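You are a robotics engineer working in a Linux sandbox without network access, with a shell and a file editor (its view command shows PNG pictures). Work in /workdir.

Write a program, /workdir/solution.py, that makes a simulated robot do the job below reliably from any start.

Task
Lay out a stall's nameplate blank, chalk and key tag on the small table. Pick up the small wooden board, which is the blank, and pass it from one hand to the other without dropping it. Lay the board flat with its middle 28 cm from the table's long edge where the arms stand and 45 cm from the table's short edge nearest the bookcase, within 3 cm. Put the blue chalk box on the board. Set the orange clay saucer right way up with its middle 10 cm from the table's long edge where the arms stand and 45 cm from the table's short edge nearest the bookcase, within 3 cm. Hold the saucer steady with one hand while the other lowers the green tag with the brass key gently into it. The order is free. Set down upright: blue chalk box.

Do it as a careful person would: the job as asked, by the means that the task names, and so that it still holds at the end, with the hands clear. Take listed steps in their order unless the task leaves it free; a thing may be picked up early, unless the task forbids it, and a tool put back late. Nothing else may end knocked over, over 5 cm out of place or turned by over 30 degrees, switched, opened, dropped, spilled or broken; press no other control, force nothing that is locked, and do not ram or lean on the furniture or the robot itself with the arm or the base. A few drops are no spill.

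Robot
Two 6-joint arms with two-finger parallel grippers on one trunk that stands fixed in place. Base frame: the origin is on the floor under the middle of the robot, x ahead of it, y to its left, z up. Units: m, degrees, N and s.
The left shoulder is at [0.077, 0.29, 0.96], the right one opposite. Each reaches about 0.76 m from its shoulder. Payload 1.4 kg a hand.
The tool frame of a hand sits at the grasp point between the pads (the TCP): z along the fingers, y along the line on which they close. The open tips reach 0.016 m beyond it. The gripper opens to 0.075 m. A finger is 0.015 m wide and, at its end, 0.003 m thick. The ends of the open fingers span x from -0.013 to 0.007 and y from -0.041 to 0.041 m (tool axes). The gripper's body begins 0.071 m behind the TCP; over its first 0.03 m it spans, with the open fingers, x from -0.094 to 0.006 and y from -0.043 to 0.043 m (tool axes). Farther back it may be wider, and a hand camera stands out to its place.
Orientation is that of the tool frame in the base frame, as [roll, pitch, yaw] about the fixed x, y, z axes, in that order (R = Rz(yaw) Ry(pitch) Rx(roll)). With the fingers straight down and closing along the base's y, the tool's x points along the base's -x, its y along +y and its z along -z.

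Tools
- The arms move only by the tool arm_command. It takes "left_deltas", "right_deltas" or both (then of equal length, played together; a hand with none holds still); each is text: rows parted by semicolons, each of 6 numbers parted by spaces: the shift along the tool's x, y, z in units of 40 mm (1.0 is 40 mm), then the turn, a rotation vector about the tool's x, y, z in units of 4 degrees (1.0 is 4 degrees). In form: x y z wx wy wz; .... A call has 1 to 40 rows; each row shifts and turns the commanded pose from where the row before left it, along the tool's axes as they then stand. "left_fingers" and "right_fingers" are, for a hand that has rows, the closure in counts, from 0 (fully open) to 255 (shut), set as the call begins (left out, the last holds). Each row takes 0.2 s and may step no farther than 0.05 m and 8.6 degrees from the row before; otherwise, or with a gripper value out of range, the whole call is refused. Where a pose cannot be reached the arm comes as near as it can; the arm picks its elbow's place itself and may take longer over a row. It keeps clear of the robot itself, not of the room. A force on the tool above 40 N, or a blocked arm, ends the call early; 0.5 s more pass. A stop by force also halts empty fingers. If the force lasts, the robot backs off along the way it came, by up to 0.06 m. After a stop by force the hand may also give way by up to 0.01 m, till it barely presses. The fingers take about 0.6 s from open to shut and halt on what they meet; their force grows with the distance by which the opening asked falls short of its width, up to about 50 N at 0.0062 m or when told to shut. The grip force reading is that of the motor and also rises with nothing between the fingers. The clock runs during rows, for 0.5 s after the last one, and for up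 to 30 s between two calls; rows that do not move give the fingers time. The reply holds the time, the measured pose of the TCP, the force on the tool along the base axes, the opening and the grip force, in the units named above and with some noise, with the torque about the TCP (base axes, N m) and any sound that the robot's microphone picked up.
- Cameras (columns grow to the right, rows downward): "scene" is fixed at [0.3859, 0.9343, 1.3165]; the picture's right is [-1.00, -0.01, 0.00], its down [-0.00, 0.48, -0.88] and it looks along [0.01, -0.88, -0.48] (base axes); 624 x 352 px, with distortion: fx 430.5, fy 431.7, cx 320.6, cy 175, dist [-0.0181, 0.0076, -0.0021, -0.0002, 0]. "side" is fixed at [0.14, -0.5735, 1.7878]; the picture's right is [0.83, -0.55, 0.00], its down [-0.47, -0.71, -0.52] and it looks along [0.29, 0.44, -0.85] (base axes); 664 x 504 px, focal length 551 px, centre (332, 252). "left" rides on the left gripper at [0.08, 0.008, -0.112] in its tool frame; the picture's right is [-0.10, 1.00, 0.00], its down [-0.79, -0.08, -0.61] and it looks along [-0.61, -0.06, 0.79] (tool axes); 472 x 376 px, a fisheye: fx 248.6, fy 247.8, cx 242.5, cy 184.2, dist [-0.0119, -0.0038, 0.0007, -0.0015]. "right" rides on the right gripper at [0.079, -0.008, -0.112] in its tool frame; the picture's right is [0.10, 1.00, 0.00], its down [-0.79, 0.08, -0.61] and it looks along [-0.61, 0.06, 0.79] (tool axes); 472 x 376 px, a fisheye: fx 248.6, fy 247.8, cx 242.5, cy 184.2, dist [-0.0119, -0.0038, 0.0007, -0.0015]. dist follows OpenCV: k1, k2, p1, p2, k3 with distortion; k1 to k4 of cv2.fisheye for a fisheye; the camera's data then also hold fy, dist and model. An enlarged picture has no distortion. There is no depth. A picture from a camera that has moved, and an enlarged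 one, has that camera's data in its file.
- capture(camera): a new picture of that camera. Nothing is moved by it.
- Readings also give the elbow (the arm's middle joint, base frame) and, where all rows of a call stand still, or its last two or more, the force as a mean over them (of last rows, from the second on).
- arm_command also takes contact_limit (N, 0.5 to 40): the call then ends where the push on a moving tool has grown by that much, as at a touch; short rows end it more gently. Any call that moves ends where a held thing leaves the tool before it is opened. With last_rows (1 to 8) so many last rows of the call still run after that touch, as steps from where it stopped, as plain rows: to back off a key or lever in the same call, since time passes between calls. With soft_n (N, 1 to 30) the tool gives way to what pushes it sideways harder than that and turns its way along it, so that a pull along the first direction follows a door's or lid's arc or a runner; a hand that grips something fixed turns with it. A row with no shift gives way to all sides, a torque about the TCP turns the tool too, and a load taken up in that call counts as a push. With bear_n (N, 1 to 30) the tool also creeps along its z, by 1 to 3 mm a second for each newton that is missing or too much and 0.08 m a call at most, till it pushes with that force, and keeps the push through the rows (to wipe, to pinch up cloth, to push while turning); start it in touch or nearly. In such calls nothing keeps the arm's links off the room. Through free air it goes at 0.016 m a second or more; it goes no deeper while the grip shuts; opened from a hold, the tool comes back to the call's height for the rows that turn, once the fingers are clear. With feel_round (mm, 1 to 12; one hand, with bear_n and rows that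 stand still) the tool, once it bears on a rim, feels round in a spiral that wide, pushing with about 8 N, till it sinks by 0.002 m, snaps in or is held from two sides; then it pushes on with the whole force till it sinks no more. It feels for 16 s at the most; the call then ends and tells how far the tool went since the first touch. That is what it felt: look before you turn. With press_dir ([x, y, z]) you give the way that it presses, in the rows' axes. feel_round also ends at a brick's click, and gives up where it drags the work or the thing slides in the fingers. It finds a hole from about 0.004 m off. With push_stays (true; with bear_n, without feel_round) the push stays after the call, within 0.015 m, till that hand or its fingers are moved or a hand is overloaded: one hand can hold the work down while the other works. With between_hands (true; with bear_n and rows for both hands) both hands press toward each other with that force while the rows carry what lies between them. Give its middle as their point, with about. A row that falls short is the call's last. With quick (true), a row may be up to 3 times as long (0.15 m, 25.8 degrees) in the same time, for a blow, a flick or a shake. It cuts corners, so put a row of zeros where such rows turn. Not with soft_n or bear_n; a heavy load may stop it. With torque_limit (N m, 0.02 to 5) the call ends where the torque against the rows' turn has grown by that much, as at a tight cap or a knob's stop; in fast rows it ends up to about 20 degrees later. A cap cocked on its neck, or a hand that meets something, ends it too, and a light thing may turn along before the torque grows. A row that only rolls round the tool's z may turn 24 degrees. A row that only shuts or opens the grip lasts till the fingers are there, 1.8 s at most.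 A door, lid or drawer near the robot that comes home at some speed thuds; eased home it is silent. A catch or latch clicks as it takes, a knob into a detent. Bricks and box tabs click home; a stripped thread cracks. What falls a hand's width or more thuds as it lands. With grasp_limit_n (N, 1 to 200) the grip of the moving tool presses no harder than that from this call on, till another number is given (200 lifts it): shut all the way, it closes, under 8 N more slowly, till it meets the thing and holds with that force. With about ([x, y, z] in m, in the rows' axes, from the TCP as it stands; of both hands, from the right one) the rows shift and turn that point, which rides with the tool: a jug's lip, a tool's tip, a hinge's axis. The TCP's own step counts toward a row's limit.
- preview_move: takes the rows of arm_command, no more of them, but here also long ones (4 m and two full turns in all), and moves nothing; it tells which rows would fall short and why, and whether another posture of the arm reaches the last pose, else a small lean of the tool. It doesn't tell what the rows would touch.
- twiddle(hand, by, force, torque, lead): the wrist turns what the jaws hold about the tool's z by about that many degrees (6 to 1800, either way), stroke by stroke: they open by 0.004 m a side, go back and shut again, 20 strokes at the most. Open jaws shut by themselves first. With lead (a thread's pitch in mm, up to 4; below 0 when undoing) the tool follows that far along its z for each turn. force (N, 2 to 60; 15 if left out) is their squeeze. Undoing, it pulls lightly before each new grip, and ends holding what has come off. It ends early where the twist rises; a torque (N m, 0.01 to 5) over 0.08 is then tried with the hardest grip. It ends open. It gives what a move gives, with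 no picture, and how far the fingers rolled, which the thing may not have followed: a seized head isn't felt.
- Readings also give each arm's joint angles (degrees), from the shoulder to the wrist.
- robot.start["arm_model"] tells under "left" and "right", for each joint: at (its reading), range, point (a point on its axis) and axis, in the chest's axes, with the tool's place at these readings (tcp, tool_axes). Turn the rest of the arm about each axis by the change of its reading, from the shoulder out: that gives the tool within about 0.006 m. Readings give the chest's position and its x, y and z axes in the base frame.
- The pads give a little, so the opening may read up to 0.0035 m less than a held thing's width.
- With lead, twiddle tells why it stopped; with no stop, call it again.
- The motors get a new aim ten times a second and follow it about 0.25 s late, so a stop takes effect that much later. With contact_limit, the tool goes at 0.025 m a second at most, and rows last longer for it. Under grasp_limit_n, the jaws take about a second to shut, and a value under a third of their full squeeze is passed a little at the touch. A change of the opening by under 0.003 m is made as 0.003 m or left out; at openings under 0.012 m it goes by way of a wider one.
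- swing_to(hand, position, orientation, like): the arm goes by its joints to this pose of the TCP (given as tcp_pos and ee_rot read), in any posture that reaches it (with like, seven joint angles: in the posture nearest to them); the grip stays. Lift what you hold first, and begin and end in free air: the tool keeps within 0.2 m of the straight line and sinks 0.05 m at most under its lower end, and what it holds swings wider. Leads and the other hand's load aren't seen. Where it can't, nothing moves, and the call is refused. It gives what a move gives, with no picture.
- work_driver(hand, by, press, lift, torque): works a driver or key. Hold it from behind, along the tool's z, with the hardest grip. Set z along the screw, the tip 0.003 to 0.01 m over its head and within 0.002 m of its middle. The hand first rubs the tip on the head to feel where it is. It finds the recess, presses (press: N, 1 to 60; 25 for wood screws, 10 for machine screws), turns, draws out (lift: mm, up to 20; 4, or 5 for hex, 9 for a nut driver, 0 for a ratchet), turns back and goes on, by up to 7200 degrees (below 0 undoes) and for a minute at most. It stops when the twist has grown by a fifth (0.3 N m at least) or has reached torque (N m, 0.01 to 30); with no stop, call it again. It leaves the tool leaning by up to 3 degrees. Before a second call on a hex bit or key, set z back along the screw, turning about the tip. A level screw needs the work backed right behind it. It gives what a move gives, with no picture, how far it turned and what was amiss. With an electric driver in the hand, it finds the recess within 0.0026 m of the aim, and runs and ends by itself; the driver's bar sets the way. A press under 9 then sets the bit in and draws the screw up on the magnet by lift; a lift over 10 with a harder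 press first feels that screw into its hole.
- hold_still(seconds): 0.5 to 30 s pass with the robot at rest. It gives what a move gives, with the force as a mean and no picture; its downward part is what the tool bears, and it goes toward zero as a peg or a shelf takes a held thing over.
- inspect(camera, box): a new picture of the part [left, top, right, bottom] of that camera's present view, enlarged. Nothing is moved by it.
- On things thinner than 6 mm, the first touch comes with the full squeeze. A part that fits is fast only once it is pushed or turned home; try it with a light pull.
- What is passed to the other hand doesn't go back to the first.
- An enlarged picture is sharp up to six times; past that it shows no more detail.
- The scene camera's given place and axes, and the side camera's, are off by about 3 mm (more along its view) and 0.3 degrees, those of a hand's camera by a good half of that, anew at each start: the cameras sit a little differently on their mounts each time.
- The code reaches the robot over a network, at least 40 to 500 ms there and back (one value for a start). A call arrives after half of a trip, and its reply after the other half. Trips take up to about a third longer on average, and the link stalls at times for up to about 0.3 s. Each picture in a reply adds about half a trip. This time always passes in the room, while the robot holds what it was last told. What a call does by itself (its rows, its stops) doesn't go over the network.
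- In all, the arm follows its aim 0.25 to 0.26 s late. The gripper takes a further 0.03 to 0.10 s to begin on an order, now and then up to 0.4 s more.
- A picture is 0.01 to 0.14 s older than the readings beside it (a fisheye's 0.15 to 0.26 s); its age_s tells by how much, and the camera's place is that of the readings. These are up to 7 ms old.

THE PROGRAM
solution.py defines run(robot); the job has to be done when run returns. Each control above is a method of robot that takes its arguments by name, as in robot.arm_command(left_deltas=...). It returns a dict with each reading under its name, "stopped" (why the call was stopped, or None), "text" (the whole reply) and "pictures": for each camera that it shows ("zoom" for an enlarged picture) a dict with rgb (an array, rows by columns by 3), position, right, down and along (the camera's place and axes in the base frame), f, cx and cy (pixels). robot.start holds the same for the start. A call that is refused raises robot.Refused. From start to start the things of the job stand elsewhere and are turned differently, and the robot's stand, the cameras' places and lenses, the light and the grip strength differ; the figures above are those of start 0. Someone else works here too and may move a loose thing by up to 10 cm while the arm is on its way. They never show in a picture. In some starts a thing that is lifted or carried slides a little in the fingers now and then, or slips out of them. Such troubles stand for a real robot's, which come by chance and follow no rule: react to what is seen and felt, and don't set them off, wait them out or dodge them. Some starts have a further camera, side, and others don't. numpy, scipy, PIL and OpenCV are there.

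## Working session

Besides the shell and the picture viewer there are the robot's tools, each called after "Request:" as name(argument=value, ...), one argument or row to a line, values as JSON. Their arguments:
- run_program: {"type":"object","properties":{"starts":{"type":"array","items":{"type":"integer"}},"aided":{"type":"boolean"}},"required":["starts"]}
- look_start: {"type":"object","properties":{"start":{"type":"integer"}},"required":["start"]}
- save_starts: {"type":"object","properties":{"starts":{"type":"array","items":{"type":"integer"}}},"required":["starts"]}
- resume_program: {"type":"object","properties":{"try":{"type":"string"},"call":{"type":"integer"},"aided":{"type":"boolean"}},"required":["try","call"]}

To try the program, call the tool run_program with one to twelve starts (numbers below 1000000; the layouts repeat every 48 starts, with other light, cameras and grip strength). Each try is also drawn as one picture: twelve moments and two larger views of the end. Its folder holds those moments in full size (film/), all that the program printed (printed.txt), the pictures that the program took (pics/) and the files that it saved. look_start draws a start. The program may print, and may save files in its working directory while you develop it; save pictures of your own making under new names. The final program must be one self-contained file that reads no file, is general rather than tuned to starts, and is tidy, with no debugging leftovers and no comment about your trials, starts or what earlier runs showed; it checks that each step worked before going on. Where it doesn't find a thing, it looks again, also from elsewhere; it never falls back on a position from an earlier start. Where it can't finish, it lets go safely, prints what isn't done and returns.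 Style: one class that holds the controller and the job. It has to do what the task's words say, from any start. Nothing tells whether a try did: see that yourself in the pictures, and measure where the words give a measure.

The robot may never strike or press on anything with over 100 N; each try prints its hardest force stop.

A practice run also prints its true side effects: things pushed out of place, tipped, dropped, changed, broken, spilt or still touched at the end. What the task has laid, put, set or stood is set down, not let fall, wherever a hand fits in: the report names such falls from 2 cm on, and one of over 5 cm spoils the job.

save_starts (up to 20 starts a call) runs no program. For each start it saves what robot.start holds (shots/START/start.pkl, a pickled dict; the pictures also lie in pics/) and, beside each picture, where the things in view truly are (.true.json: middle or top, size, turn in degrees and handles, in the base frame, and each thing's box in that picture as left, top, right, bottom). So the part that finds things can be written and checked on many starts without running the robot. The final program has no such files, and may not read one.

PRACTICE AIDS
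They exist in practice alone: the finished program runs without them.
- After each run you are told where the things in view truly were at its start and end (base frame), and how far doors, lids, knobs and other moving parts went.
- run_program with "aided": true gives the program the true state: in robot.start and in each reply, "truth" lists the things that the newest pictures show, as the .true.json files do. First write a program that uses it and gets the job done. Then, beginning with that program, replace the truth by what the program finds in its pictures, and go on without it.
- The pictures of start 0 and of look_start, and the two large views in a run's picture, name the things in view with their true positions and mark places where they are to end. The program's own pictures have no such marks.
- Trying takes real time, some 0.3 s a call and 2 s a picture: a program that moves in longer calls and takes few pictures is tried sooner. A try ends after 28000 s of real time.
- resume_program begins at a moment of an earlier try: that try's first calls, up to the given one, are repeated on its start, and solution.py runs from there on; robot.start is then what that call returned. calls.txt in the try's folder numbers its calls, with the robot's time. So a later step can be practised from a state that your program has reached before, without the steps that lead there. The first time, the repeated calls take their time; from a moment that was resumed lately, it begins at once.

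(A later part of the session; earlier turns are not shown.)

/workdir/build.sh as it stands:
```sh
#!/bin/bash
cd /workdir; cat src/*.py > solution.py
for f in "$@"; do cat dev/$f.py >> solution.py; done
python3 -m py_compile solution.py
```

```bash
cd /workdir && cat src/e_move.py
```

```text
    # ---- Judging poses ----

    def clearance(self, hand, joints, opening, load=None, skip=(), other=None):
        """Room around an arm and its load (kind, pose in the tool). Fingers and load may come down to the table."""
        balls = self.balls(hand, joints, opening)
        height = balls[..., 2] - balls[..., 3] - TABLE_Z
        gap = np.minimum(np.delete(height, np.s_[14:36], -1).min(-1) * 1.5 + 0.004, height.min(-1) * 10 + 0.05)
        gap = np.minimum(gap, ball_gap(balls[..., 14:, :], balls[..., :9, :]) + 0.01)
        if load:
            balls = np.concatenate([balls, carry_balls(self.true_frames(hand, joints)[3] @ load[1],
                                                       thing_balls(load[0]))], -2)
            skip = tuple(skip) + (load[0],)
        gap = np.minimum(gap, ball_gap(balls, self.balls(OTHER[hand]) if other is None else other) - 0.008)
        for solid in self.solids(skip):
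            gap = np.minimum(gap, (solid_distance(balls[..., 5:, :3], solid) - balls[..., 5:, 3]).min(-1))
        return gap

    def reach_cost(self, hand, tools):
        slack = self.joints_for(hand, tools)[1]
        return np.where(slack > 2, 1.5 * ramp(slack, 18, 2) ** 2, np.inf)

    def cost(self, hand, tools, opening, load=None, skip=(), other=None, start=0.0):
        """Add to start how awkward tool poses are: infinite if out of reach or in collision."""
        cost = start + self.reach_cost(hand, tools)
        fit = np.isfinite(cost)
        if fit.any():
            load = load and (load[0], np.broadcast_to(load[1], tools.shape)[fit])
            gap = self.clearance(hand, self.joints_for(hand, tools[fit])[0], opening, load, skip, other)
            cost[fit] += np.where(gap > 0.002, 1.5 * ramp(gap, 0.03, 0.002) ** 2, np.inf)
        return cost

    # ---- Moving ----

    def send(self, hand, aims, **options):
        """Command the arm through the joint aims, a row each; tells whether it ran to the end."""
        for first in range(0, len(aims), 40):
            part = aims[first:first + 40]
            poses = arm_frames(hand, np.vstack([self.aim[hand], part]))[3]
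            steps = inverse(poses[:-1]) @ poses[1:]
            rows = np.c_[steps[:, :3, 3] / 0.04, Rotation.from_matrix(steps[:, :3, :3]).as_rotvec() / (4 * DEG)]
            options[hand + "_deltas"] = "; ".join(" ".join(f"{value:.5f}" for value in row) for row in rows)
            self.reading = self.robot.arm_command(**options)
            self.aim[hand] = part[-1]
            if self.reading["stopped"]:
                self.aim[hand], self.lean[hand], self.trim[hand] = self.joints(hand), np.zeros(6), np.zeros(6)
                return False
        return True

    def follow(self, hand, path, speed):
        """Run along joint waypoints with a soft start and end, leading each joint by its friction."""
        path = np.vstack([self.aim[hand] - self.DEAD_BAND * self.lean[hand] - self.trim[hand], path])
        tools = arm_frames(hand, path)[3]
        spin = Rotation.from_matrix((inverse(tools[:-1]) @ tools[1:])[:, :3, :3]).magnitude()
        spin = np.maximum(spin, np.abs(np.diff(path, axis=0)).max(1)) / (np.clip(40 * speed, 2.5, 6.5) * DEG)
        length = np.r_[0, np.cumsum(np.maximum(norm(np.diff(tools[:, :3, 3], axis=0)) / (0.2 * speed), spin) + 1e-9)]
        count = np.arange(int(length[-1]) + 3) + 0.5
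        pace = np.cumsum(np.minimum(np.minimum(count, count[::-1]) / 2, 1))
        aims, last = [], path[0]
        for at in pace / pace[-1] * length[-1]:
            joints = np.array([np.interp(at, length, column) for column in path.T])
            self.lean[hand] = np.clip(self.lean[hand] + np.clip((joints - last) / (0.2 * DEG), -1, 1), -1, 1)
            aims.append(joints + self.DEAD_BAND * self.lean[hand] + self.trim[hand])
            last = joints
        arrived = self.send(hand, np.array(aims))
        self.check_holds()
        if not arrived:
            raise RuntimeError(f"the {hand} arm was stopped: {self.reading['stopped']}")

    def settle(self, hand, pose, tolerance=0.0015):
        """Work off what the soft joints have left of a move."""
        target = np.clip(self.joints_for(hand, pose)[0], JOINT_LOW, JOINT_HIGH)
        for _ in range(3):
            miss = between(self.read_tool(hand), arm_frames(hand, target)[3])
            if norm(miss[:3]) < tolerance and norm(miss[3:]) < 1.2 * DEG:
                break
            error = np.clip(target - self.joints(hand), -1.5 * DEG, 1.5 * DEG)
            lean = np.where(np.abs(error) > 0.1 * DEG, np.sign(error), self.lean[hand])
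            step = 0.9 * error + 0.6 * self.DEAD_BAND * (lean - self.lean[hand])
            self.trim[hand] = np.clip(self.aim[hand] + step - target - self.DEAD_BAND * lean, -3 * DEG, 3 * DEG)
            self.lean[hand] = lean
            self.send(hand, self.aim[hand] + np.outer([0.5, 1], step))
            self.check_holds()

    def slide(self, hand, pose, speed=0.06):
        """Move the tool straight to a pose nearby."""
        start = self.tool(hand)
        line = np.array([nudged(start, between(start, pose) * part) for part in np.linspace(0.125, 1, 8)])
        joints = self.joints_for(hand, line)[0]
        if joint_slack(joints).min() < -6:
            raise RuntimeError(f"a short move is out of the {hand} arm's reach")
        self.follow(hand, np.clip(joints, JOINT_LOW, JOINT_HIGH), speed)

    def route(self, hand, goal):
        """A clear joint path to the goal: direct, or by way of raised or random postures."""
        start, load = self.joints(hand), self.held.get(hand)

        def raised(joints, rise):
            lifted = arm_joints(hand, shift(z=rise) @ arm_frames(hand, joints)[3])
            return np.clip(lifted, JOINT_LOW + [0, 0, 0.15, 0.03, 0, 0], JOINT_HIGH - [0, 0, 0, 0.03, 0, 0])

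        def room(path):
            gap = self.clearance(hand, path, self.width(hand), load)
            tools = self.true_frames(hand, path)[3]
            low = carry_balls(tools @ load[1], thing_balls(load[0])) if load else carry_balls(tools, hand_balls(OPEN))
            return np.minimum(gap, (low[..., 2] - low[..., 3]).min(-1) - TABLE_Z + 0.005), tools

        ends, (first, final) = room(np.array([start, goal]))
        rises = (0, 0.04, 0.09, 0.16)
        vias = [(raised(start, a), raised(goal, b)) for a, b in itertools.product(rises, rises)]
        for _ in range(260):
            parts, up = np.sort(self.random.uniform(-0.3, 1.3, (2, 6)).clip(0, 1), 0), self.random.uniform(0, 0.22, 2)
            scatter = self.random.normal(0, self.random.uniform(0, 0.3), (2, 6))
            vias.append([raised(start + (goal - start) * p + s, rise) for p, s, rise in zip(parts, scatter, up)])
        best = (np.inf, None, np.inf)
        for tried, via in enumerate(vias):
            if tried in (1, 16, 70) and best[2] < 0.002:
                break
            stops = [start, *via, goal]
            path = np.vstack([np.linspace(a, b, int(np.abs(b - a) @ [30, 30, 22, 14, 12, 8] / 1.5) + 2)
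                              for a, b in zip(stops, stops[1:])])
            path[1:-1] = ndimage.uniform_filter1d(path, 3, axis=0)[1:-1]
            gap, tools = room(path)
            need = np.minimum(0.03, np.minimum(*[end - 0.002 + 0.2 * norm(tools[:, :3, 3] - pose[:3, 3])
                                                 for end, pose in zip(ends, (first, final))]))
            lack = max(np.max(need - gap), 0)
            effort = np.abs(np.diff(path, axis=0)).max(1).sum() + 4 * norm(np.diff(tools[:, :3, 3], axis=0)).sum()
            if effort + 400 * lack < best[0]:
                best = (effort + 400 * lack, path, lack)
        if best[2] > 0.018:
            raise RuntimeError(f"no clear way for the {hand} arm")
        return best[1]

    def travel(self, hand, goal):
        """Go through free air to a tool pose or to joint angles."""
        if goal.shape == (4, 4):
            goal = self.joints_for(hand, goal)[0]
        if joint_slack(goal) < -6:
            raise RuntimeError(f"a pose is out of the {hand} arm's reach")
        if np.abs(goal - self.joints(hand)).max() > 1.5 * DEG:
            self.trim[hand] = self.trim[hand] * 0.6
            self.follow(hand, self.route(hand, np.clip(goal, JOINT_LOW, JOINT_HIGH))[1:], 0.12 if hand in self.held else 0.19)

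    def rest(self, *hands):
        for hand in hands:
            self.travel(hand, self.REST[hand])

    def jaws(self, hand, opening, rows=2, **options):
        options[hand + "_fingers"] = int(round(255 * (1 - min(opening, OPEN) / OPEN)))
        self.send(hand, np.tile(self.aim[hand], (rows, 1)), **options)

    def grips_something(self, hand, kind):
        least, most = self.THICKNESS[kind]
        return least < self.width(hand) < most

    def check_holds(self):
        for hand, (kind, _) in list(self.held.items()):
            if not self.grips_something(hand, kind):
                del self.held[hand], self.things[kind]
                raise RuntimeError(f"the {kind} slipped out of the {hand} hand")

    def close_on(self, hand, kind, grip, force):
        """Bring the fingers round a thing, guided by the hand's camera, and close them on it."""
        planned = self.pose(kind)
        self.jaws(hand, self.JAWS[kind], rows=1)
        self.travel(hand, planned @ grip @ self.STANDOFF)
        for standoff in (self.STANDOFF, shift(z=-0.036), np.eye(4)):
            if standoff is not self.STANDOFF:
                self.slide(hand, self.pose(kind) @ grip @ standoff)
                self.settle(hand, self.pose(kind) @ grip @ standoff, 0.003)
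            seen = self.look(hand, kind)
            change = between(planned, self.pose(kind))
            if not seen or norm(change[:3]) > 0.025 or norm(change[3:]) > 20 * DEG:
                raise RuntimeError(f"the {kind} is not where it was")
        self.settle(hand, self.pose(kind) @ grip)
        self.jaws(hand, 0, rows=6, grasp_limit_n=force)
        if not self.grips_something(hand, kind):
            raise RuntimeError(f"the {hand} hand did not get hold of the {kind}")

    def pick_up(self, hand, kind, grip):
        self.close_on(hand, kind, grip, self.SQUEEZE[kind])
        self.held[hand] = (kind, inverse(grip))
        self.slide(hand, shift(z=self.HOVER[kind]) @ self.tool(hand))
        self.look(hand, kind)

    def let_go(self, hand, opening):
        """Open the fingers and draw them back along their length."""
        if hand in self.held:
            kind = self.held[hand][0]
            self.things[kind] = self.pose(kind)
            del self.held[hand]
        self.jaws(hand, opening, rows=3)
        self.trim[hand] = np.zeros(6)
        self.slide(hand, self.tool(hand) @ self.STANDOFF)

    def set_down(self, hand, target):
        """Carry the held thing over a target pose, lower it till it stands, and let go."""
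        kind = self.held[hand][0]
        self.travel(hand, shift(z=self.HOVER[kind]) @ target @ inverse(self.held[hand][1]))
        self.look(hand, kind)
        tool = target @ inverse(self.held[hand][1])
        self.slide(hand, shift(z=0.01) @ tool)
        self.settle(hand, shift(z=0.01) @ tool, 0.002)
        self.slide(hand, shift(z=-0.004) @ tool, 0.02)
        self.let_go(hand, self.width(hand) + 0.022)
```

```bash
cd /workdir && cat src/f_job.py; cat dev/debug.py dev/mock.py dev/ed.py
```

```text
    # ---- Planning ----

    def room_at(self, kind, poses, skip=()):
        """Distance from a thing at each of the poses to the other things."""
        balls = carry_balls(poses, thing_balls(kind))
        return np.min([(solid_distance(balls[..., :3], solid) - balls[..., 3]).min(-1)
                       for solid in self.solids((kind, *skip))], 0)

    def take_cost(self, hand, kind, tools, skip=(), other=None, start=0.0):
        """Cost of approaching, gripping and lifting with the tool at these poses."""
        cost = start + self.reach_cost(hand, shift(z=self.HOVER[kind]) @ tools) / 3
        cost = self.cost(hand, tools @ self.STANDOFF, self.JAWS[kind], None, (kind, *skip), other, 2 * cost) / 2
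        return self.cost(hand, tools, self.JAWS[kind], None, (kind, *skip), other, cost)

    def plan_carry(self, kind, targets, penalty=0.0, hands=HANDS, skip=(), other=None):
        """The cheapest (cost, hand, source pose, grip, target) that brings a thing to one of the targets."""
        best = (np.inf,)
        holder = self.holder(kind)
        sources = self.pose(kind) @ turn(2, np.arange(24 if kind == "saucer" else 1) * 15 * DEG)
        ways, start = (inverse(self.held[holder][1])[None], np.zeros(1)) if holder else grips(kind)
        for hand in [holder] if holder else hands:
            partner = self.balls(OTHER[hand], self.REST[OTHER[hand]]) if other is None else other
            take = start[None] if holder else self.take_cost(hand, kind, sources[:, None] @ ways, skip, partner, start)
            cost = self.take_cost(hand, kind, targets[:, None] @ ways, skip, partner,
                                  take.min(0) + np.reshape(penalty, (-1, 1)))
            target, way = np.unravel_index(cost.argmin(), cost.shape)
            if cost.min() < best[0]:
                best = (cost.min(), hand, sources[take[:, way].argmin()], ways[way], targets[target])
        return best

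    def laying(self, flat, grip):
        """Tool poses that lay the board: far edge on the table, near edge on the lowered finger, finger drawn out."""
        way = np.arctan2(grip[1, 2], grip[0, 2])
        edge = int(round(way / (np.pi / 2)))
        hinge = turn(2, edge * np.pi / 2) @ shift(BOARD[edge % 2] / 2, 0, -BOARD[2] / 2)
        local = inverse(hinge) @ grip
        touch = hinge @ turn(1, np.arcsin(0.05 / max(0.071 - local[0, 3], 0.12))) @ local
        tip = (grip @ shift(-0.003, 0, 0.013))[:3, 3]
        up = np.sign(grip[2, 1])
        under = shift(tip[0], tip[1], 0.001 - BOARD[2] / 2) @ turn(2, way)
        ramped = (turn(1, 26 * DEG) @ frame(TOOL_AT_ZERO) @ turn(2, up * np.pi / 2)
                  @ shift(0.003, up * (self.LAYING_JAWS / 2 + 0.003), -0.016))
        return flat @ touch, flat @ under @ ramped, flat @ under @ shift(-0.045, 0, 0.003) @ ramped

    def laying_costs(self, hand, ways, skip):
        """The board's possible poses at its goal, and the cost of laying it so from each grip."""
        yaws = np.arange(24) * 15 * DEG
        flats = self.goal("board") @ turn(2, yaws)
        balls = carry_balls(flats, thing_balls("board"))
        beside = (solid_distance(balls[..., :3], self.shapes("saucer", self.goal("saucer"))[0]) - balls[..., 3]).min(-1)
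        room = self.room_at("board", flats, skip)
        cost = np.where(room > 0.004, 3 * ramp(room, 0.025, 0.004) ** 2 + 1.5 * ramp(beside, 0.05, 0.0) ** 2, np.inf)
        cost = cost + 0.6 * np.abs(np.sin(2 * yaws)) ** 0.5
        touch, under, out = np.moveaxis([self.laying(flats, grip) for grip in ways], 1, 0)
        partner = self.balls(OTHER[hand], self.REST[OTHER[hand]])
        cost = 2 * cost + self.reach_cost(hand, shift(z=0.04) @ touch) / 2 + self.reach_cost(hand, out) / 2
        for tools, opening in ((touch, BOARD[2]), (under, self.LAYING_JAWS), (out, self.LAYING_JAWS)):
            cost = self.cost(hand, tools, opening, None, ("board", *skip), partner, cost)
        return flats, cost / 2

    def plan_pass(self, skip=()):
        """The cheapest (cost, giver, giver's grip, board's pose at the pass, receiver's grip)."""
        ways, awkward = grips("board")
        x, y, z, yaw = grid([0.38, 0.44, 0.5, 0.56], np.arange(-3, 4) * 0.06, [0.9, 0.96], np.arange(18) * 20 * DEG)
        meetings = shift(x, y, z) @ turn(2, yaw)
        detour = 2 * norm(meetings[:, :3, 3] - self.goal("board")[:3, 3])
        holder, best = self.holder("board"), (np.inf,)
        for giver in [holder] if holder else HANDS:
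            taker = OTHER[giver]
            if holder:
                firsts, first_cost = inverse(self.held[holder][1])[None], np.zeros(1)
            else:
                firsts = ways
                first_cost = self.take_cost(giver, "board", self.pose("board") @ ways, skip,
                                            self.balls(taker, self.REST[taker]), awkward)
            if first_cost.min() > best[0] or np.isinf(first_cost.min()):
                continue
            second_cost = awkward + self.laying_costs(taker, ways, skip)[1].min(1)
            ones, twos = np.argsort(first_cost)[:14], np.argsort(second_cost)[:60]
            give = first_cost[ones, None] + self.reach_cost(giver, meetings @ firsts[ones, None]) + detour
            tools = meetings @ ways[twos, None]
            take = second_cost[twos, None] + self.reach_cost(taker, tools) + self.reach_cost(taker, tools @ self.STANDOFF)
            apart = ball_gap(carry_balls(firsts[ones, None], hand_balls(OPEN)), carry_balls(ways[twos], hand_balls(OPEN)))
            total = give[:, None] + take + np.where(apart > 0.03, 2 * ramp(apart, 0.06, 0.03), np.inf)[..., None]
            for pair in np.argsort(total.min(-1), axis=None)[:40]:
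                i, j = np.unravel_index(pair, apart.shape)
                if total[i, j].min() >= best[0]:
                    break
                spots = np.argsort(total[i, j])[:6]
                first, second = meetings[spots] @ firsts[ones[i]], meetings[spots] @ ways[twos[j]]
                giving, taking = self.joints_for(giver, first)[0], self.joints_for(taker, second)[0]
                gap = np.minimum(self.clearance(giver, giving, OPEN, None, ("board",), self.balls(taker, taking, OPEN)),
                                 self.clearance(taker, taking, OPEN, None, ("board",), self.balls(giver, giving, OPEN)))
                cost = total[i, j, spots] + np.where(gap > 0.01, 2 * ramp(gap, 0.035, 0.01), np.inf)
                if cost.min() < best[0]:
                    best = (cost.min(), giver, firsts[ones[i]], meetings[spots[cost.argmin()]], ways[twos[j]])
        return best

    def plan_tag(self, skip=()):
        """The cheapest (cost, hand, tag's grip, tag's target, saucer's pose, steadying grip)."""
        turned = self.pose("saucer") @ turn(2, np.arange(24) * 15 * DEG)
        targets = turned @ shift(-0.016, 0, SAUCER_FLOOR + (TAG[2] - SAUCER_HEIGHT) / 2)
        ways, awkward = grips("saucer")
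        best = (np.inf,)
        for hand in [self.holder("tag")] if self.holder("tag") else HANDS:
            helper = OTHER[hand]
            alone = self.plan_carry("tag", targets, hands=[hand], skip=("saucer", *skip))[0]
            tools = turned[:, None] @ ways
            steady = self.take_cost(helper, "saucer", tools, skip, self.balls(hand, self.REST[hand]), awkward)
            for index in np.argsort(steady, axis=None)[:40]:
                i, j = np.unravel_index(index, steady.shape)
                if steady[i, j] + alone >= best[0] - 0.3:
                    break
                arm = self.balls(helper, self.joints_for(helper, tools[i, j])[0], 0.005)
                plan = self.plan_carry("tag", targets, steady[i, j], [hand], ("saucer", *skip), arm)
                if plan[0] < best[0]:
                    best = (plan[0], hand, plan[3], plan[4], turned[i], ways[j])
        return best

    # ---- The job ----

    def carry(self, kind, plan):
        """Carry out a plan of plan_carry."""
        if np.isinf(plan[0]):
            raise RuntimeError(f"found no way to move the {kind}")
        _, hand, source, grip, target = plan
        self.rest(OTHER[hand])
        if not self.holder(kind):
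            self.things[kind] = source
            self.pick_up(hand, kind, grip)
        self.set_down(hand, target)

    def parking(self, kind):
        """A plan that takes a thing to a free spot away from the goals and from the board."""
        x, y, yaw = grid(np.arange(-0.23, 0.2, 0.05), np.arange(-0.37, 0.38, 0.053), np.arange(8) * np.pi / 4)
        spots = self.things["table"] @ shift(x, y) @ turn(2, yaw) @ self.stances(kind)[0]
        busy = [self.goal("board"), self.goal("saucer"), self.things.get("board", self.goal("board"))]
        away = np.min([norm(spots[:, :2, 3] - pose[:2, 3]) for pose in busy], 0)
        room = self.room_at(kind, spots)
        return self.plan_carry(kind, spots, np.where((room > 0.03) & (away > 0.19),
                                                     6 * ramp(away, 0.32, 0.19) + 2 * ramp(room, 0.08, 0.03), np.inf))

    def unhindered(self, planner, loose):
        """The planner's best plan, after putting aside a loose thing if that makes it much safer."""
        plan = planner(())
        loose = [kind for kind in loose if kind in self.things and not self.held]
        if plan[0] < 6 or not loose or plan[0] < planner(tuple(loose))[0] + 4:
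            return plan
        near = min(loose, key=lambda kind: (planner((kind,))[0], norm(between(self.goal("board"), self.pose(kind))[:2])))
        self.carry(near, self.parking(near))
        return None

    def pass_board(self):
        """Take the board off its stand and pass it to the other hand."""
        if not self.holder("board"):
            plan = self.unhindered(self.plan_pass, ("chalk", "saucer", "tag"))
            if plan is None:
                return
            if np.isinf(plan[0]):
                raise RuntimeError("found no way to take and pass the board")
            self.rest(OTHER[plan[1]])
            self.pick_up(plan[1], "board", plan[2])
        plan = self.plan_pass()
        if np.isinf(plan[0]):
            raise RuntimeError("found no way to pass the board")
        _, giver, first, meeting, second = plan
        taker = OTHER[giver]
        self.travel(giver, meeting @ first)
        self.look(giver, "board")
        self.close_on(taker, "board", second, self.SQUEEZE["board"])
        self.held = {taker: ("board", inverse(second))}
        self.receiver = taker
        self.let_go(giver, self.JAWS["board"])
        self.rest(giver)

    def lay_board(self):
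        hand = self.holder("board")
        self.look(hand, "board")
        flats, cost = self.laying_costs(hand, inverse(self.held[hand][1])[None], ())
        if np.isinf(cost.min()):
            raise RuntimeError("found no way to lay the board down")
        flat = flats[cost.argmin()]
        self.travel(hand, shift(z=0.04) @ self.laying(flat, inverse(self.held[hand][1]))[0])
        self.look(hand, "board")
        touch, under, out = self.laying(flat, inverse(self.held[hand][1]))
        self.slide(hand, shift(z=0.008) @ touch)
        self.settle(hand, shift(z=0.008) @ touch, 0.002)
        self.slide(hand, shift(z=-0.002) @ touch, 0.02)
        del self.held[hand]
        self.things["board"] = flat
        self.jaws(hand, self.LAYING_JAWS)
        self.trim[hand] = np.zeros(6)
        self.slide(hand, under, 0.03)
        self.slide(hand, out, 0.04)
        self.slide(hand, shift(z=0.04) @ out)

    def plan_chalk(self, skip):
        x, y, yaw = grid([-0.03, 0, 0.03], [-0.02, 0, 0.02], np.arange(24) * 15 * DEG)
        local = shift(x, y, (BOARD[2] + CHALK[2]) / 2) @ turn(2, yaw)
        margin = (BOARD[:2] / 2 - np.abs(apply(local, body_points("chalk"))[..., :2])).min((1, 2))
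        penalty = np.where(margin > 0, 1.5 * ramp(margin, 0.035, 0) ** 2 + 8 * np.hypot(x, y), np.inf)
        return self.plan_carry("chalk", self.pose("board") @ local, penalty, skip=("board", *skip))

    def plan_saucer(self, skip):
        targets = self.goal("saucer") @ turn(2, np.arange(24) * 15 * DEG)
        return self.plan_carry("saucer", targets, np.where(self.room_at("saucer", targets, skip) > 0.002, 0, np.inf),
                               skip=skip)

    def place_chalk(self):
        plan = self.unhindered(self.plan_chalk, ("tag", "saucer"))
        if plan:
            self.carry("chalk", plan)

    def place_saucer(self):
        plan = self.unhindered(self.plan_saucer, ("tag", "chalk"))
        if plan:
            self.carry("saucer", plan)

    def place_tag(self):
        """One hand pinches the saucer's rim while the other lays the key, then the tag, into it."""
        plan = self.plan_tag()
        if np.isinf(plan[0]):
            raise RuntimeError("found no way to bring the tag into the saucer")
        _, hand, grip, target, self.things["saucer"], steady = plan
        helper = OTHER[hand]
        in_saucer = inverse(self.things["saucer"]) @ target
        self.rest(hand)
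        self.close_on(helper, "saucer", steady, 12)
        self.pick_up(hand, "tag", grip)
        self.travel(hand, target @ shift(0.004, 0, self.HOVER["tag"]) @ inverse(self.held[hand][1]))
        self.look(hand, "tag")
        self.look(hand, "saucer", self.latest)
        target, grip = self.things["saucer"] @ in_saucer, inverse(self.held[hand][1])
        self.slide(hand, target @ shift(0.014, 0, 0.056) @ grip, 0.04)
        self.slide(hand, target @ shift(0.0, 0, 0.028) @ grip, 0.03)
        self.settle(hand, target @ shift(0.0, 0, 0.028) @ grip, 0.002)
        self.slide(hand, target @ shift(z=-0.002) @ grip, 0.02)
        self.let_go(hand, self.width(hand) + 0.014)
        self.tag_lowered = True
        self.rest(hand)
        self.let_go(helper, self.JAWS["saucer"])

    def undone(self):
        """The parts of the job that the latest pictures do not show as done, each with the step that does it."""
        def offset(kind, origin):
            if origin is None or kind not in self.things or self.holder(kind):
                return np.full(3, np.inf)
            return np.abs((inverse(origin) @ self.things[kind])[:3, 3])

        checks = [
            (self.receiver is not None, "the board is not passed from hand to hand", self.pass_board),
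            (norm(offset("board", self.goal("board"))) < 0.02, "the board is not in its place", self.lay_board),
            ((offset("chalk", self.things.get("board")) < [0.07, 0.04, 0.03]).all(),
             "the chalk box does not stand on the board", self.place_chalk),
            (norm(offset("saucer", self.goal("saucer"))) < 0.02, "the saucer is not in its place", self.place_saucer),
            (self.tag_lowered and norm(offset("tag", self.things.get("saucer"))) < 0.04,
             "the tag is not in the saucer", self.place_tag),
        ]
        return [(words, step) for done, words, step in checks if not done]

    def recover(self):
        """After a setback: free the empty hands and bring them out of the way."""
        for hand in sorted(HANDS, key=lambda hand: -self.tool(hand)[2, 3]):
            if hand not in self.held:
                if np.abs(self.joints(hand) - self.REST[hand]).max() > 5 * DEG:
                    self.let_go(hand, max(self.width(hand), 0.028))
                self.rest(hand)

    def work(self):
        pictures = self.robot.start["pictures"]
        if not self.find_table(pictures):
            print("Not done: the table was not found.")
            return
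        views = [self.develop(camera, pictures[camera]) for camera in self.fixed]
        for hand in HANDS:
            self.look(hand, picture=pictures[hand])
            views.append(self.latest)
        self.survey(views)
        for _ in range(10):
            if not self.undone():
                break
            try:
                self.undone()[0][1]()
                self.rest(*[hand for hand in HANDS if hand not in self.held])
            except RuntimeError as setback:
                print("Setback:", setback)
                self.recover()
            self.survey()
        for words, _ in self.undone():
            print("Not done:", words)


def run(robot):
    StallRobot(robot).work()


# ===== development only =====
import time as _time, pickle as _pickle, signal as _signal, os as _os, threading as _th
np.set_printoptions(precision=1,suppress=True,linewidth=220)
_U=np.r_[[1000]*3,[1/DEG]*3]
_N={'side table top':'table','small wooden board':'board','blue chalk box':'chalk','clay saucer':'saucer','green key fob':'tag','mug':'mug'}
class _Stop(BaseException): pass
class _Tap:
    def __init__(s,r): s.r=r; s.start=r.start; s.Refused=r.Refused; s.n=0; s.log=[]; s.t=0; s.truth={}; s.t0=_time.time(); s.note(r.start)
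    def note(s,o):
        for t in o.get('truth') or []:
            if t['name'] in _N: s.truth[_N[t['name']]]=t
    def __getattr__(s,k):
        def f(**a):
            s.n+=1
            try: o=getattr(s.r,k)(**a)
            except s.Refused as e: print('REFUSED',k,e); raise
            s.t=o.get('time',s.t); s.note(o); s.log.append((k,a,o))
            x={q:v for q,v in o.items() if v and q not in('text','time','pictures','truth') and not q.startswith(('left_','right_','chest','left joints','right joints'))}
            if x: print('   #%d'%s.n,x)
            return o
        return f
def _p(T): return '%s yaw %.0f tilt %.0f'%((T[:3,3]*1000).round().astype(int),heading(T)/DEG,np.arccos(np.clip(T[2,2],-1,1))/DEG)
def _wrap(name,after):
    f=getattr(StallRobot,name)
    def g(s,*a,**k):
        if _time.time()-s.robot.t0>_LIMIT: raise _Stop()
        t=_time.time()
        if after is None: print('[#%d %.0fs]'%(s.robot.n,s.robot.t),name,*[x for x in a if isinstance(x,str)],flush=True)
        o=f(s,*a,**k)
        if after: after(s,o,_time.time()-t,*a,**k)
        return o
    setattr(StallRobot,name,g)
def _tr(s,k):
    t=s.robot.truth.get(k)
    return ' TRUE %s yaw %s tilt %s'%(t.get('centre',t.get('top')),t.get('yaw'),t.get('tilt')) if t else ''
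def _look(s,o,dt,hand,target=None,*a,**k):
    print('   #%d look'%s.robot.n,hand,target,o,'err',between(s.read_tool(hand),s.tool(hand))*_U,'w %.1f'%(s.width(hand)*1000),(_p(s.pose(target))+_tr(s,target)) if target in s.things else '')
    if hasattr(s,'latest') and 'rgb' in s.latest: _save(s,s.latest)
def _save(s,v):
    im=(255*(v['rgb']/255.)**.7).astype(np.uint8)
    for k in s.things:
        L=inverse(v['pose'])@s.pose(k)
        for a in (pixels(v,apply(L,outline(k,inverse(L)[:3,3],400 if k=='table' else 90)[0]))+.5).astype(int):
            if 0<=a[0]<im.shape[1] and 0<=a[1]<im.shape[0]: im[a[1],a[0]]=(0,255,255)
    cv2.putText(im,'#%d %s'%(s.robot.n,v['camera']),(5,im.shape[0]-8),0,.6,(255,255,0),2)
    cv2.imwrite('ov_%03d_%s.jpg'%(s.robot.n,v['camera']),im[...,::-1],[1,92])
def _survey(s,o,dt,*a,**k):
    print('   #%d survey %.0fs'%(s.robot.n,dt),'; '.join(k+' '+_p(s.pose(k)) for k in s.things))
def _plan(s,o,dt,*a,**k): print('   plan %.2f %s skip %s (%.1fs)'%(o[0],o[1] if len(o)>1 else '',a,dt))
def _settle(s,o,dt,hand,pose,*a,**k):
    e=between(pose,s.tool(hand))*_U
    if norm(e[:3])>3: print('   #%d settle left over'%s.robot.n,e,s.reading.get(hand+'_force'))
def _jaws(s,o,dt,hand,opening,*a,**k):
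    if opening==0: print('   #%d shut'%s.robot.n,hand,s.width(hand),s.reading.get(hand+'_finger_force'),s.reading.get(hand+'_force'),(s.joints(hand)/DEG).round())
_LIMIT=1500
for _n in('pass_board','lay_board','place_chalk','place_saucer','place_tag','close_on','set_down','let_go','parking','recover','push_board','right_chalk','look_around','board_to_edge'):
    if hasattr(StallRobot,_n): _wrap(_n,None)
for _n in('plan_pass','plan_chalk','plan_saucer','plan_tag'): _wrap(_n,_plan)
_wrap('look',_look); _wrap('survey',_survey); _wrap('settle',_settle); _wrap('jaws',_jaws); _wrap('send',lambda *a,**k:0); _wrap('clearance',lambda *a,**k:0)
def run(robot):
    dog=_th.Timer(_LIMIT+120,lambda:_os._exit(3)); dog.daemon=True; dog.start()
    tap=_Tap(robot)
    if _NOSIDE: tap.start=dict(tap.start,pictures={c:p for c,p in tap.start['pictures'].items() if c!='side'})
    try: _main(tap)
    except _Stop: print('WATCHDOG')
    finally:
        dog.cancel(); print('real time %.0f cpu %.0f'%(_time.time()-tap.t0,_time.process_time())); _pickle.dump((tap.start,tap.log),open('log.pkl','wb'))
def _main(tap):
    s=StallRobot(tap); s.work()
    v=s.develop(s.fixed[-1],tap.start['pictures'][s.fixed[-1]]); v=s.close_up(v,(s.things['table']@shift(-.13))[:3,3],.16)
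    if v: cv2.imwrite('end.jpg',(255*(v['rgb'][...,::-1]/255.)**.7).astype(np.uint8))
_NOSIDE=False
"""kinematic dry run: perfect arms, vision replaced by the believed state"""
import sys,time,signal,io,contextlib,os; sys.path[:0]=['/workdir','/workdir/dev']
from handerr import load,poses
import solution as S; from solution import *
os.chdir('/tmp')
class M:
    class Refused(Exception): pass
    def __init__(s,n):
        s.start,T=load(n); s.P=poses(T); s.r={k:v for k,v in s.start.items() if k not in('pictures','arm_model')}
        s.T={h:frame(Rotation.from_euler('xyz',s.r[h+'_ee_rot'],degrees=True).as_matrix(),s.r[h+'_tcp_pos']) for h in HANDS}
    def hold_still(s,**a): return s.r
    def arm_command(s,**a):
        s.r=dict(s.r)
        for h in HANDS:
            if h+'_deltas' not in a: continue
            for row in a[h+'_deltas'].split(';'):
                v=np.array(row.split(),float); assert norm(v[:3])<=1.25 and norm(v[3:])<=2.15,v
                s.T[h]=s.T[h]@nudged(np.eye(4),np.r_[v[:3]*.04,v[3:]*4*DEG]); s.r['time']+=.2
            s.r[h+'_tcp_pos']=s.T[h][:3,3]; s.r[h+'_ee_rot']=Rotation.from_matrix(s.T[h][:3,:3]).as_euler('xyz',degrees=True); s.r['time']+=.7
            if h+'_fingers' in a:
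                w=OPEN*(1-a[h+'_fingers']/255)
                if w==0:
                    b=s.bot; k=min(('board','chalk','saucer','tag'),key=lambda k:solid_distance((s.T[h]@shift(z=.012))[:3,3],b.shapes(k,b.pose(k))[0])); w=dict(board=.01,chalk=.025,saucer=.004,tag=.04)[k]
                s.r[h+'_width']=w
        return s.r
def ft(s,p):
    m=s.robot.r; m.bot=s; s.things=dict(m.P); s.things['mug']=shift(z=-.053)@m.P['board']; s.handle_ways=heading(m.P['table'])-np.pi/2+np.arange(-3,4)*15*DEG
    if len(sys.argv)>3: exec(sys.argv[3])
    return True
def lk(s,*a,**k): s.latest={}; return True
StallRobot.find_table=ft; StallRobot.look=lk; StallRobot.survey=StallRobot.develop=StallRobot.look_around=StallRobot.carve_handle=lambda *a,**k:None; StallRobot.key_side=lambda *a:1
def boom(*a): raise TimeoutError
signal.signal(signal.SIGALRM,boom)
for n in eval(sys.argv[1]):
    t=time.time(); signal.alarm(200); o=io.StringIO(); tap=S._Tap(M(n))
    try:
        with contextlib.redirect_stdout(o): StallRobot(tap).work()
    except Exception: import traceback; o.write('Crash '+traceback.format_exc()[-700:].replace('\n','|'))
    L=o.getvalue().split('\n')
    if sys.argv[2]=='v': print(o.getvalue())
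    print(n,'calls',tap.n,'%.0fs cpu %.0f'%(tap.t,time.time()-t),' '.join(l.split()[1]+l.split()[2][0] if l.startswith('   plan') else 'PARK-'+l.split()[-1] for l in L if l.startswith('   plan') or 'parking' in l)[:150],sorted({l for l in L if l.startswith(('Setback','Not done','Crash'))}) or '',flush=True)
import re
def sub(f,old,new):
    p='/workdir/src/'+f+'.py'; s=open(p).read(); assert s.count(old)==1,(f,s.count(old),old); open(p,'w').write(s.replace(old,new))
def func(f,name,new):
    """replace a whole def"""
    p='/workdir/src/'+f+'.py'; L=open(p).read().split('\n')
    i=[k for k,l in enumerate(L) if re.match(r'(    )?def %s\('%name,l)]; assert len(i)==1,(name,i); i=i[0]
    ind=len(L[i])-len(L[i].lstrip()); j=i+1
    while j<len(L) and (not L[j].strip() or len(L[j])-len(L[j].lstrip())>ind): j+=1
    while not L[j-1].strip(): j-=1
    L[i:j+(not new.strip())]=new.strip('\n').split('\n') if new.strip() else []; open(p,'w').write('\n'.join(L))
```

```bash
cd /workdir && python3 - <<'E'
p='dev/debug.py'; s=open(p).read()
s=s.replace("if v and q not in('text','time','pictures','truth') and not q.startswith(('left_','right_','chest','left joints','right joints'))}","if q not in('text','time','pictures','truth') and not q.startswith(('left_','right_','chest','left joints','right joints')) and v is not None and str(v) not in ('','[]','False')}")
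open(p,'w').write(s)
E
./build.sh debug; export OMP_NUM_THREADS=1 OPENBLAS_NUM_THREADS=1; cd dev; timeout 300 python3 mock.py "[0]" v; cat lib.py data.py handerr.py vistest.py mont.py
```

```text
[#0 0s] pass_board
   plan 2.46 left skip ((),) (0.3s)
[#1 2s] close_on left board
   #7 settle left over [ 0.3  1.3  4.8 -0.3 -0.6 -0.2] [-0.3, 1.2, -1.1]
   #11 settle left over [ 0.5  1.3  5.  -0.4 -0.5 -0.2] [-0.3, 1.2, -1.1]
   #14 settle left over [-0.5 -1.3 -5.1  0.4  0.5  0.2] [-0.3, 1.2, -1.1]
   #15 shut left 0.01 0.1 [-0.3, 1.2, -1.1] [-33.  77.  72. -59. -41. -90.]
   plan 0.97 left skip () (0.2s)
[#17 29s] close_on right board
   #23 settle left over [-1.4 -1.2  4.2  0.1 -0.6  0.2] [0.8, 0.2, 0.2]
   #27 settle left over [-1.2 -1.3  4.5  0.2 -0.6  0.2] [0.8, 0.2, 0.2]
   #30 settle left over [ 1.2  1.3 -4.5 -0.2  0.6 -0.2] [0.8, 0.2, 0.2]
   #31 shut right 0.01 0.2 [0.8, 0.2, 0.2] [ 14.  41. 113. -64.  60. -90.]
[#31 52s] let_go left
[#34 61s] lay_board
[#45 87s] place_chalk
   plan 0.46 right skip ((),) (0.2s)
[#45 87s] close_on right chalk
   #51 settle left over [ 2.5 -0.1  3.5  0.2 -0.5  0.1] [0.8, 0.2, 0.2]
   #55 settle left over [ 2.6  1.1  3.5  0.5 -0.4  0.1] [0.8, 0.2, 0.2]
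   #58 settle left over [-2.6 -1.1 -3.5 -0.5  0.4 -0.1] [0.8, 0.2, 0.2]
   #59 shut right 0.025 0.2 [0.8, 0.2, 0.2] [ 22.  21. 135.  22.  23. -81.]
[#60 110s] set_down right
   #65 settle left over [ 1.2  0.5  6.3  0.2 -0.4  0. ] [0.8, 0.2, 0.2]
[#66 122s] let_go right
[#69 130s] place_saucer
   plan 0.00 left skip ((),) (0.1s)
[#69 130s] close_on left saucer
   #75 settle left over [ 1.4  1.8  5.4  0.1 -0.6 -0.1] [-0.3, 1.2, -1.1]
   #79 settle left over [ 1.9  1.8  5.3  0.1 -0.6 -0.1] [-0.3, 1.2, -1.1]
   #82 settle left over [-2.  -1.8 -5.3 -0.1  0.6  0.1] [-0.3, 1.2, -1.1]
   #83 shut left 0.004 0.1 [-0.3, 1.2, -1.1] [  7.  63.  63.  56. -25.   3.]
[#84 151s] set_down left
   #89 settle left over [ 1.6 -1.   5.4 -0.2 -0.4 -0. ] [-0.3, 1.2, -1.1]
[#90 163s] let_go left
[#93 169s] place_tag
   plan 0.46 left skip () (0.1s)
[#93 169s] close_on right saucer
   #101 shut right 0.004 0.2 [0.8, 0.2, 0.2] [ 57.  27. 133.  -3. -15. -38.]
[#101 183s] close_on left tag
   #107 settle left over [ 2.3  0.2  4.  -0.3 -0.4 -0.1] [-0.3, 1.2, -1.1]
   #111 settle left over [ 3.   0.8  3.6  0.  -0.5 -0.2] [-0.3, 1.2, -1.1]
   #114 settle left over [-3.1 -0.8 -3.6 -0.   0.5  0.2] [-0.3, 1.2, -1.1]
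   #115 shut left 0.04 0.1 [-0.3, 1.2, -1.1] [-25.  44. 103.  47.  -8. -29.]
   #122 settle left over [ 0.8 -2.2  5.3 -0.2 -0.3  0.1] [-0.3, 1.2, -1.1]
[#123 223s] let_go left
[#126 231s] let_go right

0 calls 129 238s cpu 4 2.46l 0.97l 0.46r 0.00l 0.46l 
import sys,time; sys.path.insert(0,'/workdir/dev')
from handerr import *
exec(''.join(open('/workdir/src/'+f+'.py').read() for f in('a_geom','b_optics','c_grips','d_sense')))
def show(v,things,maps=False,s=1):
    if maps:
        im=sum(np.nan_to_num(v['maps'][k])[...,None]*np.array(c) for k,c in dict(table=(110,110,60),board=(145,100,0),saucer=(255,0,0),tag=(0,255,0),chalk=(60,60,110),blue=(0,0,145)).items()).clip(0,255).astype(np.uint8)
    else: im=(255*(v['rgb']/255.)**.65).astype(np.uint8)
    im=cv2.resize(im,None,fx=s,fy=s)
    for k,P in things.items():
        L=inverse(v['pose'])@P
        for a in ((pixels(v,apply(L,outline(k,inverse(L)[:3,3],400 if k=='table' else 70)[0]))+.5)*s).astype(int):
            if 0<=a[0]<im.shape[1] and 0<=a[1]<im.shape[0]: im[a[1],a[0]]=(0,255,255)
    return im
import pickle, json, glob, numpy as np
def load(n):
    s=pickle.load(open(f'/workdir/shots/{n}/start.pkl','rb'))
    T={}
    for f in glob.glob(f'/workdir/shots/{n}/pics/*.true.json'):
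        for t in json.load(open(f))['things']: T.setdefault(t['name'],t)
    return s,T
import sys; sys.path.insert(0,'/workdir/dev')
from mont import *
exec(open('/workdir/src/a_geom.py').read()+open('/workdir/src/b_optics.py').read())
np.set_printoptions(precision=1,suppress=True,linewidth=200)
NAMES={'side table top':'table','small wooden board':'board','blue chalk box':'chalk','clay saucer':'saucer','green key fob':'tag'}
def poses(T):
    P={NAMES[k]:shift(*t.get('centre',t.get('top')))@turn(2,t['yaw']*DEG) for k,t in T.items() if k in NAMES}
    P['table']=P['table']@turn(2,-np.pi/2); P['tag']=P['tag']@shift(.003,0,-.001); P['board'][2,3]+=.0005; return P
def tool(r,h): return frame(Rotation.from_euler('xyz',r[h+'_ee_rot'],degrees=True).as_matrix(),r[h+'_tcp_pos'])
area=np.stack(grid(np.linspace(-.3,.3,30),np.linspace(-.44,.44,40),[0]),-1)
def locate(p,t,P,wood):
    v=dict(p); v['maps']=colour_maps(p,wood); mount=inverse(t)@camera_pose(p)
    B=hand_balls(.075)[:-4]; B=np.c_[apply(inverse(mount),B[:,:3]),B[:,3]+.005]
    S=[(v,k,(lambda x,k=k: inverse(nudged(t,x)@mount)@P[k]),lambda pts: hidden(pts,np.zeros(3),B,[])) for k in P]
    x,C,sh=fit_outlines(S,np.diag([.01]*3+[.07]*3)**2,(36,24,14,8,5,5))
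    im=p['rgb'].copy()
    for _,k,pl,_ in S:
        for a in pixels(p,apply(pl(x),outline(k,inverse(pl(x))[:3,3],200)[0])).round().astype(int):
            if 0<=a[0]<im.shape[1] and 0<=a[1]<im.shape[0]: im[a[1],a[0]]=(0,255,255)
    return x,C,sh,im
U=np.r_[[1000]*3,[1/DEG]*3]
if __name__=='__main__':
    S,L=pickle.load(open('/workdir/runs/007_start14/log.pkl','rb')); P=poses(load(14)[1]); ims=[]; out=[]
    for l in L:
        h=l['h']; p=l['pic']['pictures'][h]; t=tool(l['r2'],h)
        x,C,sh,im=locate(p,t,P,wood_tint(S['pictures'][h],apply(P['table'],area))); ims.append(im); q=arm_joints(h,t)
        print(h[0],(q/DEG).round().astype(int),x*U,'sd',(np.sqrt(np.diag(C))*U)[[0,1,2,5]],'dq',(arm_joints(h,nudged(t,x))-q)/DEG); out.append((14,h,t,x,C))
    save('/workdir/dev/m.png',montage(ims[::2][:12],4,1700)); pickle.dump(out,open('/workdir/dev/herr.pkl','wb'))
from lib import *
StallRobot.close_up=lambda s,v,p,r: v
noside=int(sys.argv[2]); E={}
for n in eval(sys.argv[1]):
    S,T=load(n); P=poses(T)
    if noside: del S['pictures']['side']
    class R: start=S
    t=time.time(); b=StallRobot(R); ok=b.find_table(S['pictures']); V=[b.develop(c,S['pictures'][c]) for c in b.fixed]
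    for h in HANDS: b.look(h,picture=S['pictures'][h]); V.append(b.latest)
    b.survey(V)
    P['mug']=shift(z=-.053)@P['board']; out=''; bad=not ok
    for k in P:
        if k not in b.things: out+=f' {k} MISSING'; bad=1; continue
        e=between(P[k],b.things[k] if k=='table' else P['table']@inverse(b.things['table'])@b.things[k])*U; a=(e[5]+90)%180-90 if k not in('saucer','mug') else 0
        sc=b.match(k,b.things[k],V)[1] if k!='table' else 0; E.setdefault(k,[]).append((norm(e[:3]),abs(a),sc*100))
        out+=f' {k[:3]} {norm(e[:3]):.0f}/{a:.0f}/{sc:.2f}'; bad|=norm(e[:3])>14 or (abs(a)>8 and k!='tag')
    if bad: print(n,out,len(b.handle_ways),round(time.time()-t,1),flush=True)
for k in E: print(k,np.percentile(E[k],[0,10,50,90,100],axis=0).T.round(1).tolist())
import sys; sys.path.insert(0,'/workdir/dev')
from data import *
import cv2
def montage(ims,cols,w=None):
    h=max(i.shape[0] for i in ims); W=max(i.shape[1] for i in ims)
    rows=(len(ims)+cols-1)//cols
    M=np.zeros((rows*h,cols*W,3),np.uint8)
    for k,i in enumerate(ims): M[k//cols*h:k//cols*h+i.shape[0],k%cols*W:k%cols*W+i.shape[1]]=i
    if w: M=cv2.resize(M,(w,int(M.shape[0]*w/M.shape[1])),interpolation=cv2.INTER_AREA)
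    return M
def save(p,M): cv2.imwrite(p,M[...,::-1])
if __name__=='__main__':
    cam=sys.argv[1]; ns=eval(sys.argv[2]); ims=[]
    for n in ns:
        s,T=load(n); i=s['pictures'][cam]['rgb'].copy(); cv2.putText(i,str(n),(5,25),0,0.8,(255,255,0),2); ims.append(i)
    save('/workdir/dev/m.png',montage(ims,int(sys.argv[3]),1800))
```

View /workdir/start0/pics/000_side.png

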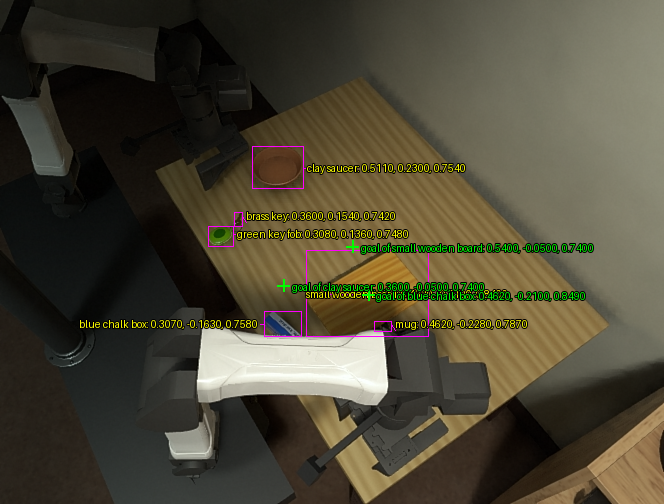

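View /workdir/start0/pics/000_scene.png

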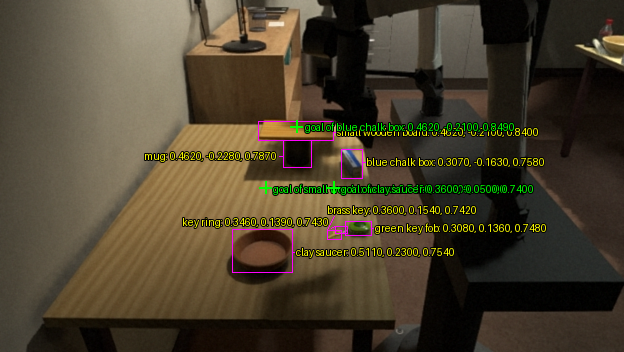

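```bash
cd /workdir/dev; export OMP_NUM_THREADS=1 OPENBLAS_NUM_THREADS=1; (timeout 500 python3 mock.py "range(0,24)" q > /tmp/m1.txt &) ; timeout 500 python3 mock.py "range(24,48)" q > /tmp/m2.txt; sleep 5; cat /tmp/m1.txt /tmp/m2.txt
```

```text
0 calls 129 238s cpu 4 2.46l 0.97l 0.46r 0.00l 0.46l 
1 calls 133 250s cpu 5 1.44l 1.08l 0.26r 0.00l 1.17l 
2 calls 129 239s cpu 5 2.18l 1.73l 0.21l 0.00l 0.33l 
3 calls 133 242s cpu 5 2.67l 1.05l 0.00r 0.00l 0.50l 
4 calls 133 234s cpu 4 2.44l 2.08l 0.02r 0.05l 1.15l 
5 calls 118 238s cpu 6 2.56r 1.64r 0.39r 0.00l 1.01l 
6 calls 135 244s cpu 4 2.39l 0.90l 0.78l 0.00l 0.40l 
7 calls 129 226s cpu 5 2.50l 1.91l 0.09r 0.00l 0.41l 
8 calls 132 236s cpu 10 2.96l 1.48l 0.00l 0.00l 0.29l 
9 calls 135 245s cpu 5 3.23l 2.40l 0.00l 0.00l 1.22l 
10 calls 132 245s cpu 5 1.52l 1.16l 0.59r 0.00l 0.65l 
11 calls 132 235s cpu 6 1.55l 1.01l 0.02r 0.47l 0.40l 
12 calls 126 232s cpu 6 1.54l 1.09l 0.09r 0.00l 0.49l 
13 calls 126 232s cpu 5 2.47l 0.90l 0.58l 0.00l 0.61l 
14 calls 132 240s cpu 7 2.15l 1.80l 0.21l 0.00l 0.54l 
15 calls 129 230s cpu 4 3.66l 1.98l 0.18l 0.00l 0.68l 
16 calls 120 226s cpu 5 1.11l 0.76l 0.38l 0.00l 0.55l 
17 calls 123 229s cpu 5 1.66l 0.73l 0.21r 0.00l 0.45l 
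18 calls 123 243s cpu 10 3.31l 2.88l 0.72r 0.00l 0.49l 
19 calls 87 167s cpu 6 3.52l 1.83l infs infs infs infs PARK-saucer infs infs infs infs PARK-tag infs infs infs infs PARK-tag infs infs infs infs PARK-tag infs infs infs infs ['Not done: the chalk box does not stand on the board', 'Not done: the saucer is not in its place', 'Not done: the tag is not in the saucer', 'Setback: found no way to move the tag']
20 calls 130 246s cpu 4 1.92l 1.14l 0.43r 0.00l 0.46l 
21 calls 118 228s cpu 8 3.93l 3.17l 0.21r 0.00l 0.55l 
22 calls 132 238s cpu 8 3.39l 2.01l 2.15r 0.00l 1.02l 
23 calls 131 240s cpu 5 1.18l 0.83l 0.09r 0.42r 0.34l 
24 calls 133 250s cpu 5 2.27l 0.66l 0.10l 0.00l 0.31l 
25 calls 133 242s cpu 5 1.18l 0.83l 0.00r 0.00l 0.50l 
26 calls 135 241s cpu 4 3.61l 1.80l 0.09l 0.00l 0.99l 
27 calls 120 222s cpu 4 3.30l 1.81l 0.47r 0.00l 2.36l 
28 calls 135 245s cpu 8 1.38l 1.00l 0.21r 0.00l 0.41l 
29 calls 120 230s cpu 4 1.77l 1.16l 0.34r 0.02l 0.60l 
30 calls 134 251s cpu 6 3.04r 2.16r 0.21r 0.00l 0.42l 
31 calls 124 230s cpu 5 1.82l 1.37l 0.00r 0.00l 1.34l 
32 calls 117 218s cpu 8 4.44l 3.96l 0.09l 0.28l 0.90l 
33 calls 93 169s cpu 4 1.11l 0.75l 0.38r 0.20l infs infs infs infs infs infs ['Not done: the tag is not in the saucer', 'Setback: found no way to bring the tag into the saucer']
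34 calls 120 229s cpu 6 2.26l 1.53l 0.59l 0.00l 0.50l 
35 calls 117 222s cpu 6 1.64l 1.08l 0.80l 0.00l 0.63l 
36 calls 129 230s cpu 5 3.89l 2.40l 0.24l 0.00l 1.04l 
37 calls 135 242s cpu 5 2.68l 1.19l 0.03r 0.00l 0.76l 
38 calls 120 223s cpu 4 2.68l 1.19l 0.09l 0.00l 0.43l 
39 calls 120 224s cpu 5 1.96l 1.60l 0.21l 0.00l 0.50l 
40 calls 132 244s cpu 5 1.20l 0.84l 0.21r 2.01l 0.21l 
41 calls 87 163s cpu 5 1.11l 0.75l 0.38r 0.52l infs infs infs infs infs infs ['Not done: the tag is not in the saucer', 'Setback: found no way to bring the tag into the saucer']
42 calls 132 240s cpu 10 1.74l 1.37l 0.77l 0.00l 0.64l 
43 calls 93 170s cpu 6 2.85l 1.37l infs infs infs infs PARK-saucer infs infs infs infs PARK-tag infs infs infs infs PARK-tag infs infs infs infs PARK-tag infs infs infs infs ['Not done: the chalk box does not stand on the board', 'Not done: the saucer is not in its place', 'Not done: the tag is not in the saucer', 'Setback: found no way to move the tag']
44 calls 115 232s cpu 6 2.95r 1.64r 0.48r 0.00l 0.65l 
45 calls 129 235s cpu 5 2.35l 1.28l 0.38l 0.00l 0.50l 
46 calls 133 247s cpu 5 2.69l 1.20l 0.59l 0.00l 0.44l 
47 calls 134 259s cpu 12 2.18l 1.11l 1.63l 0.00l 0.33l 
```

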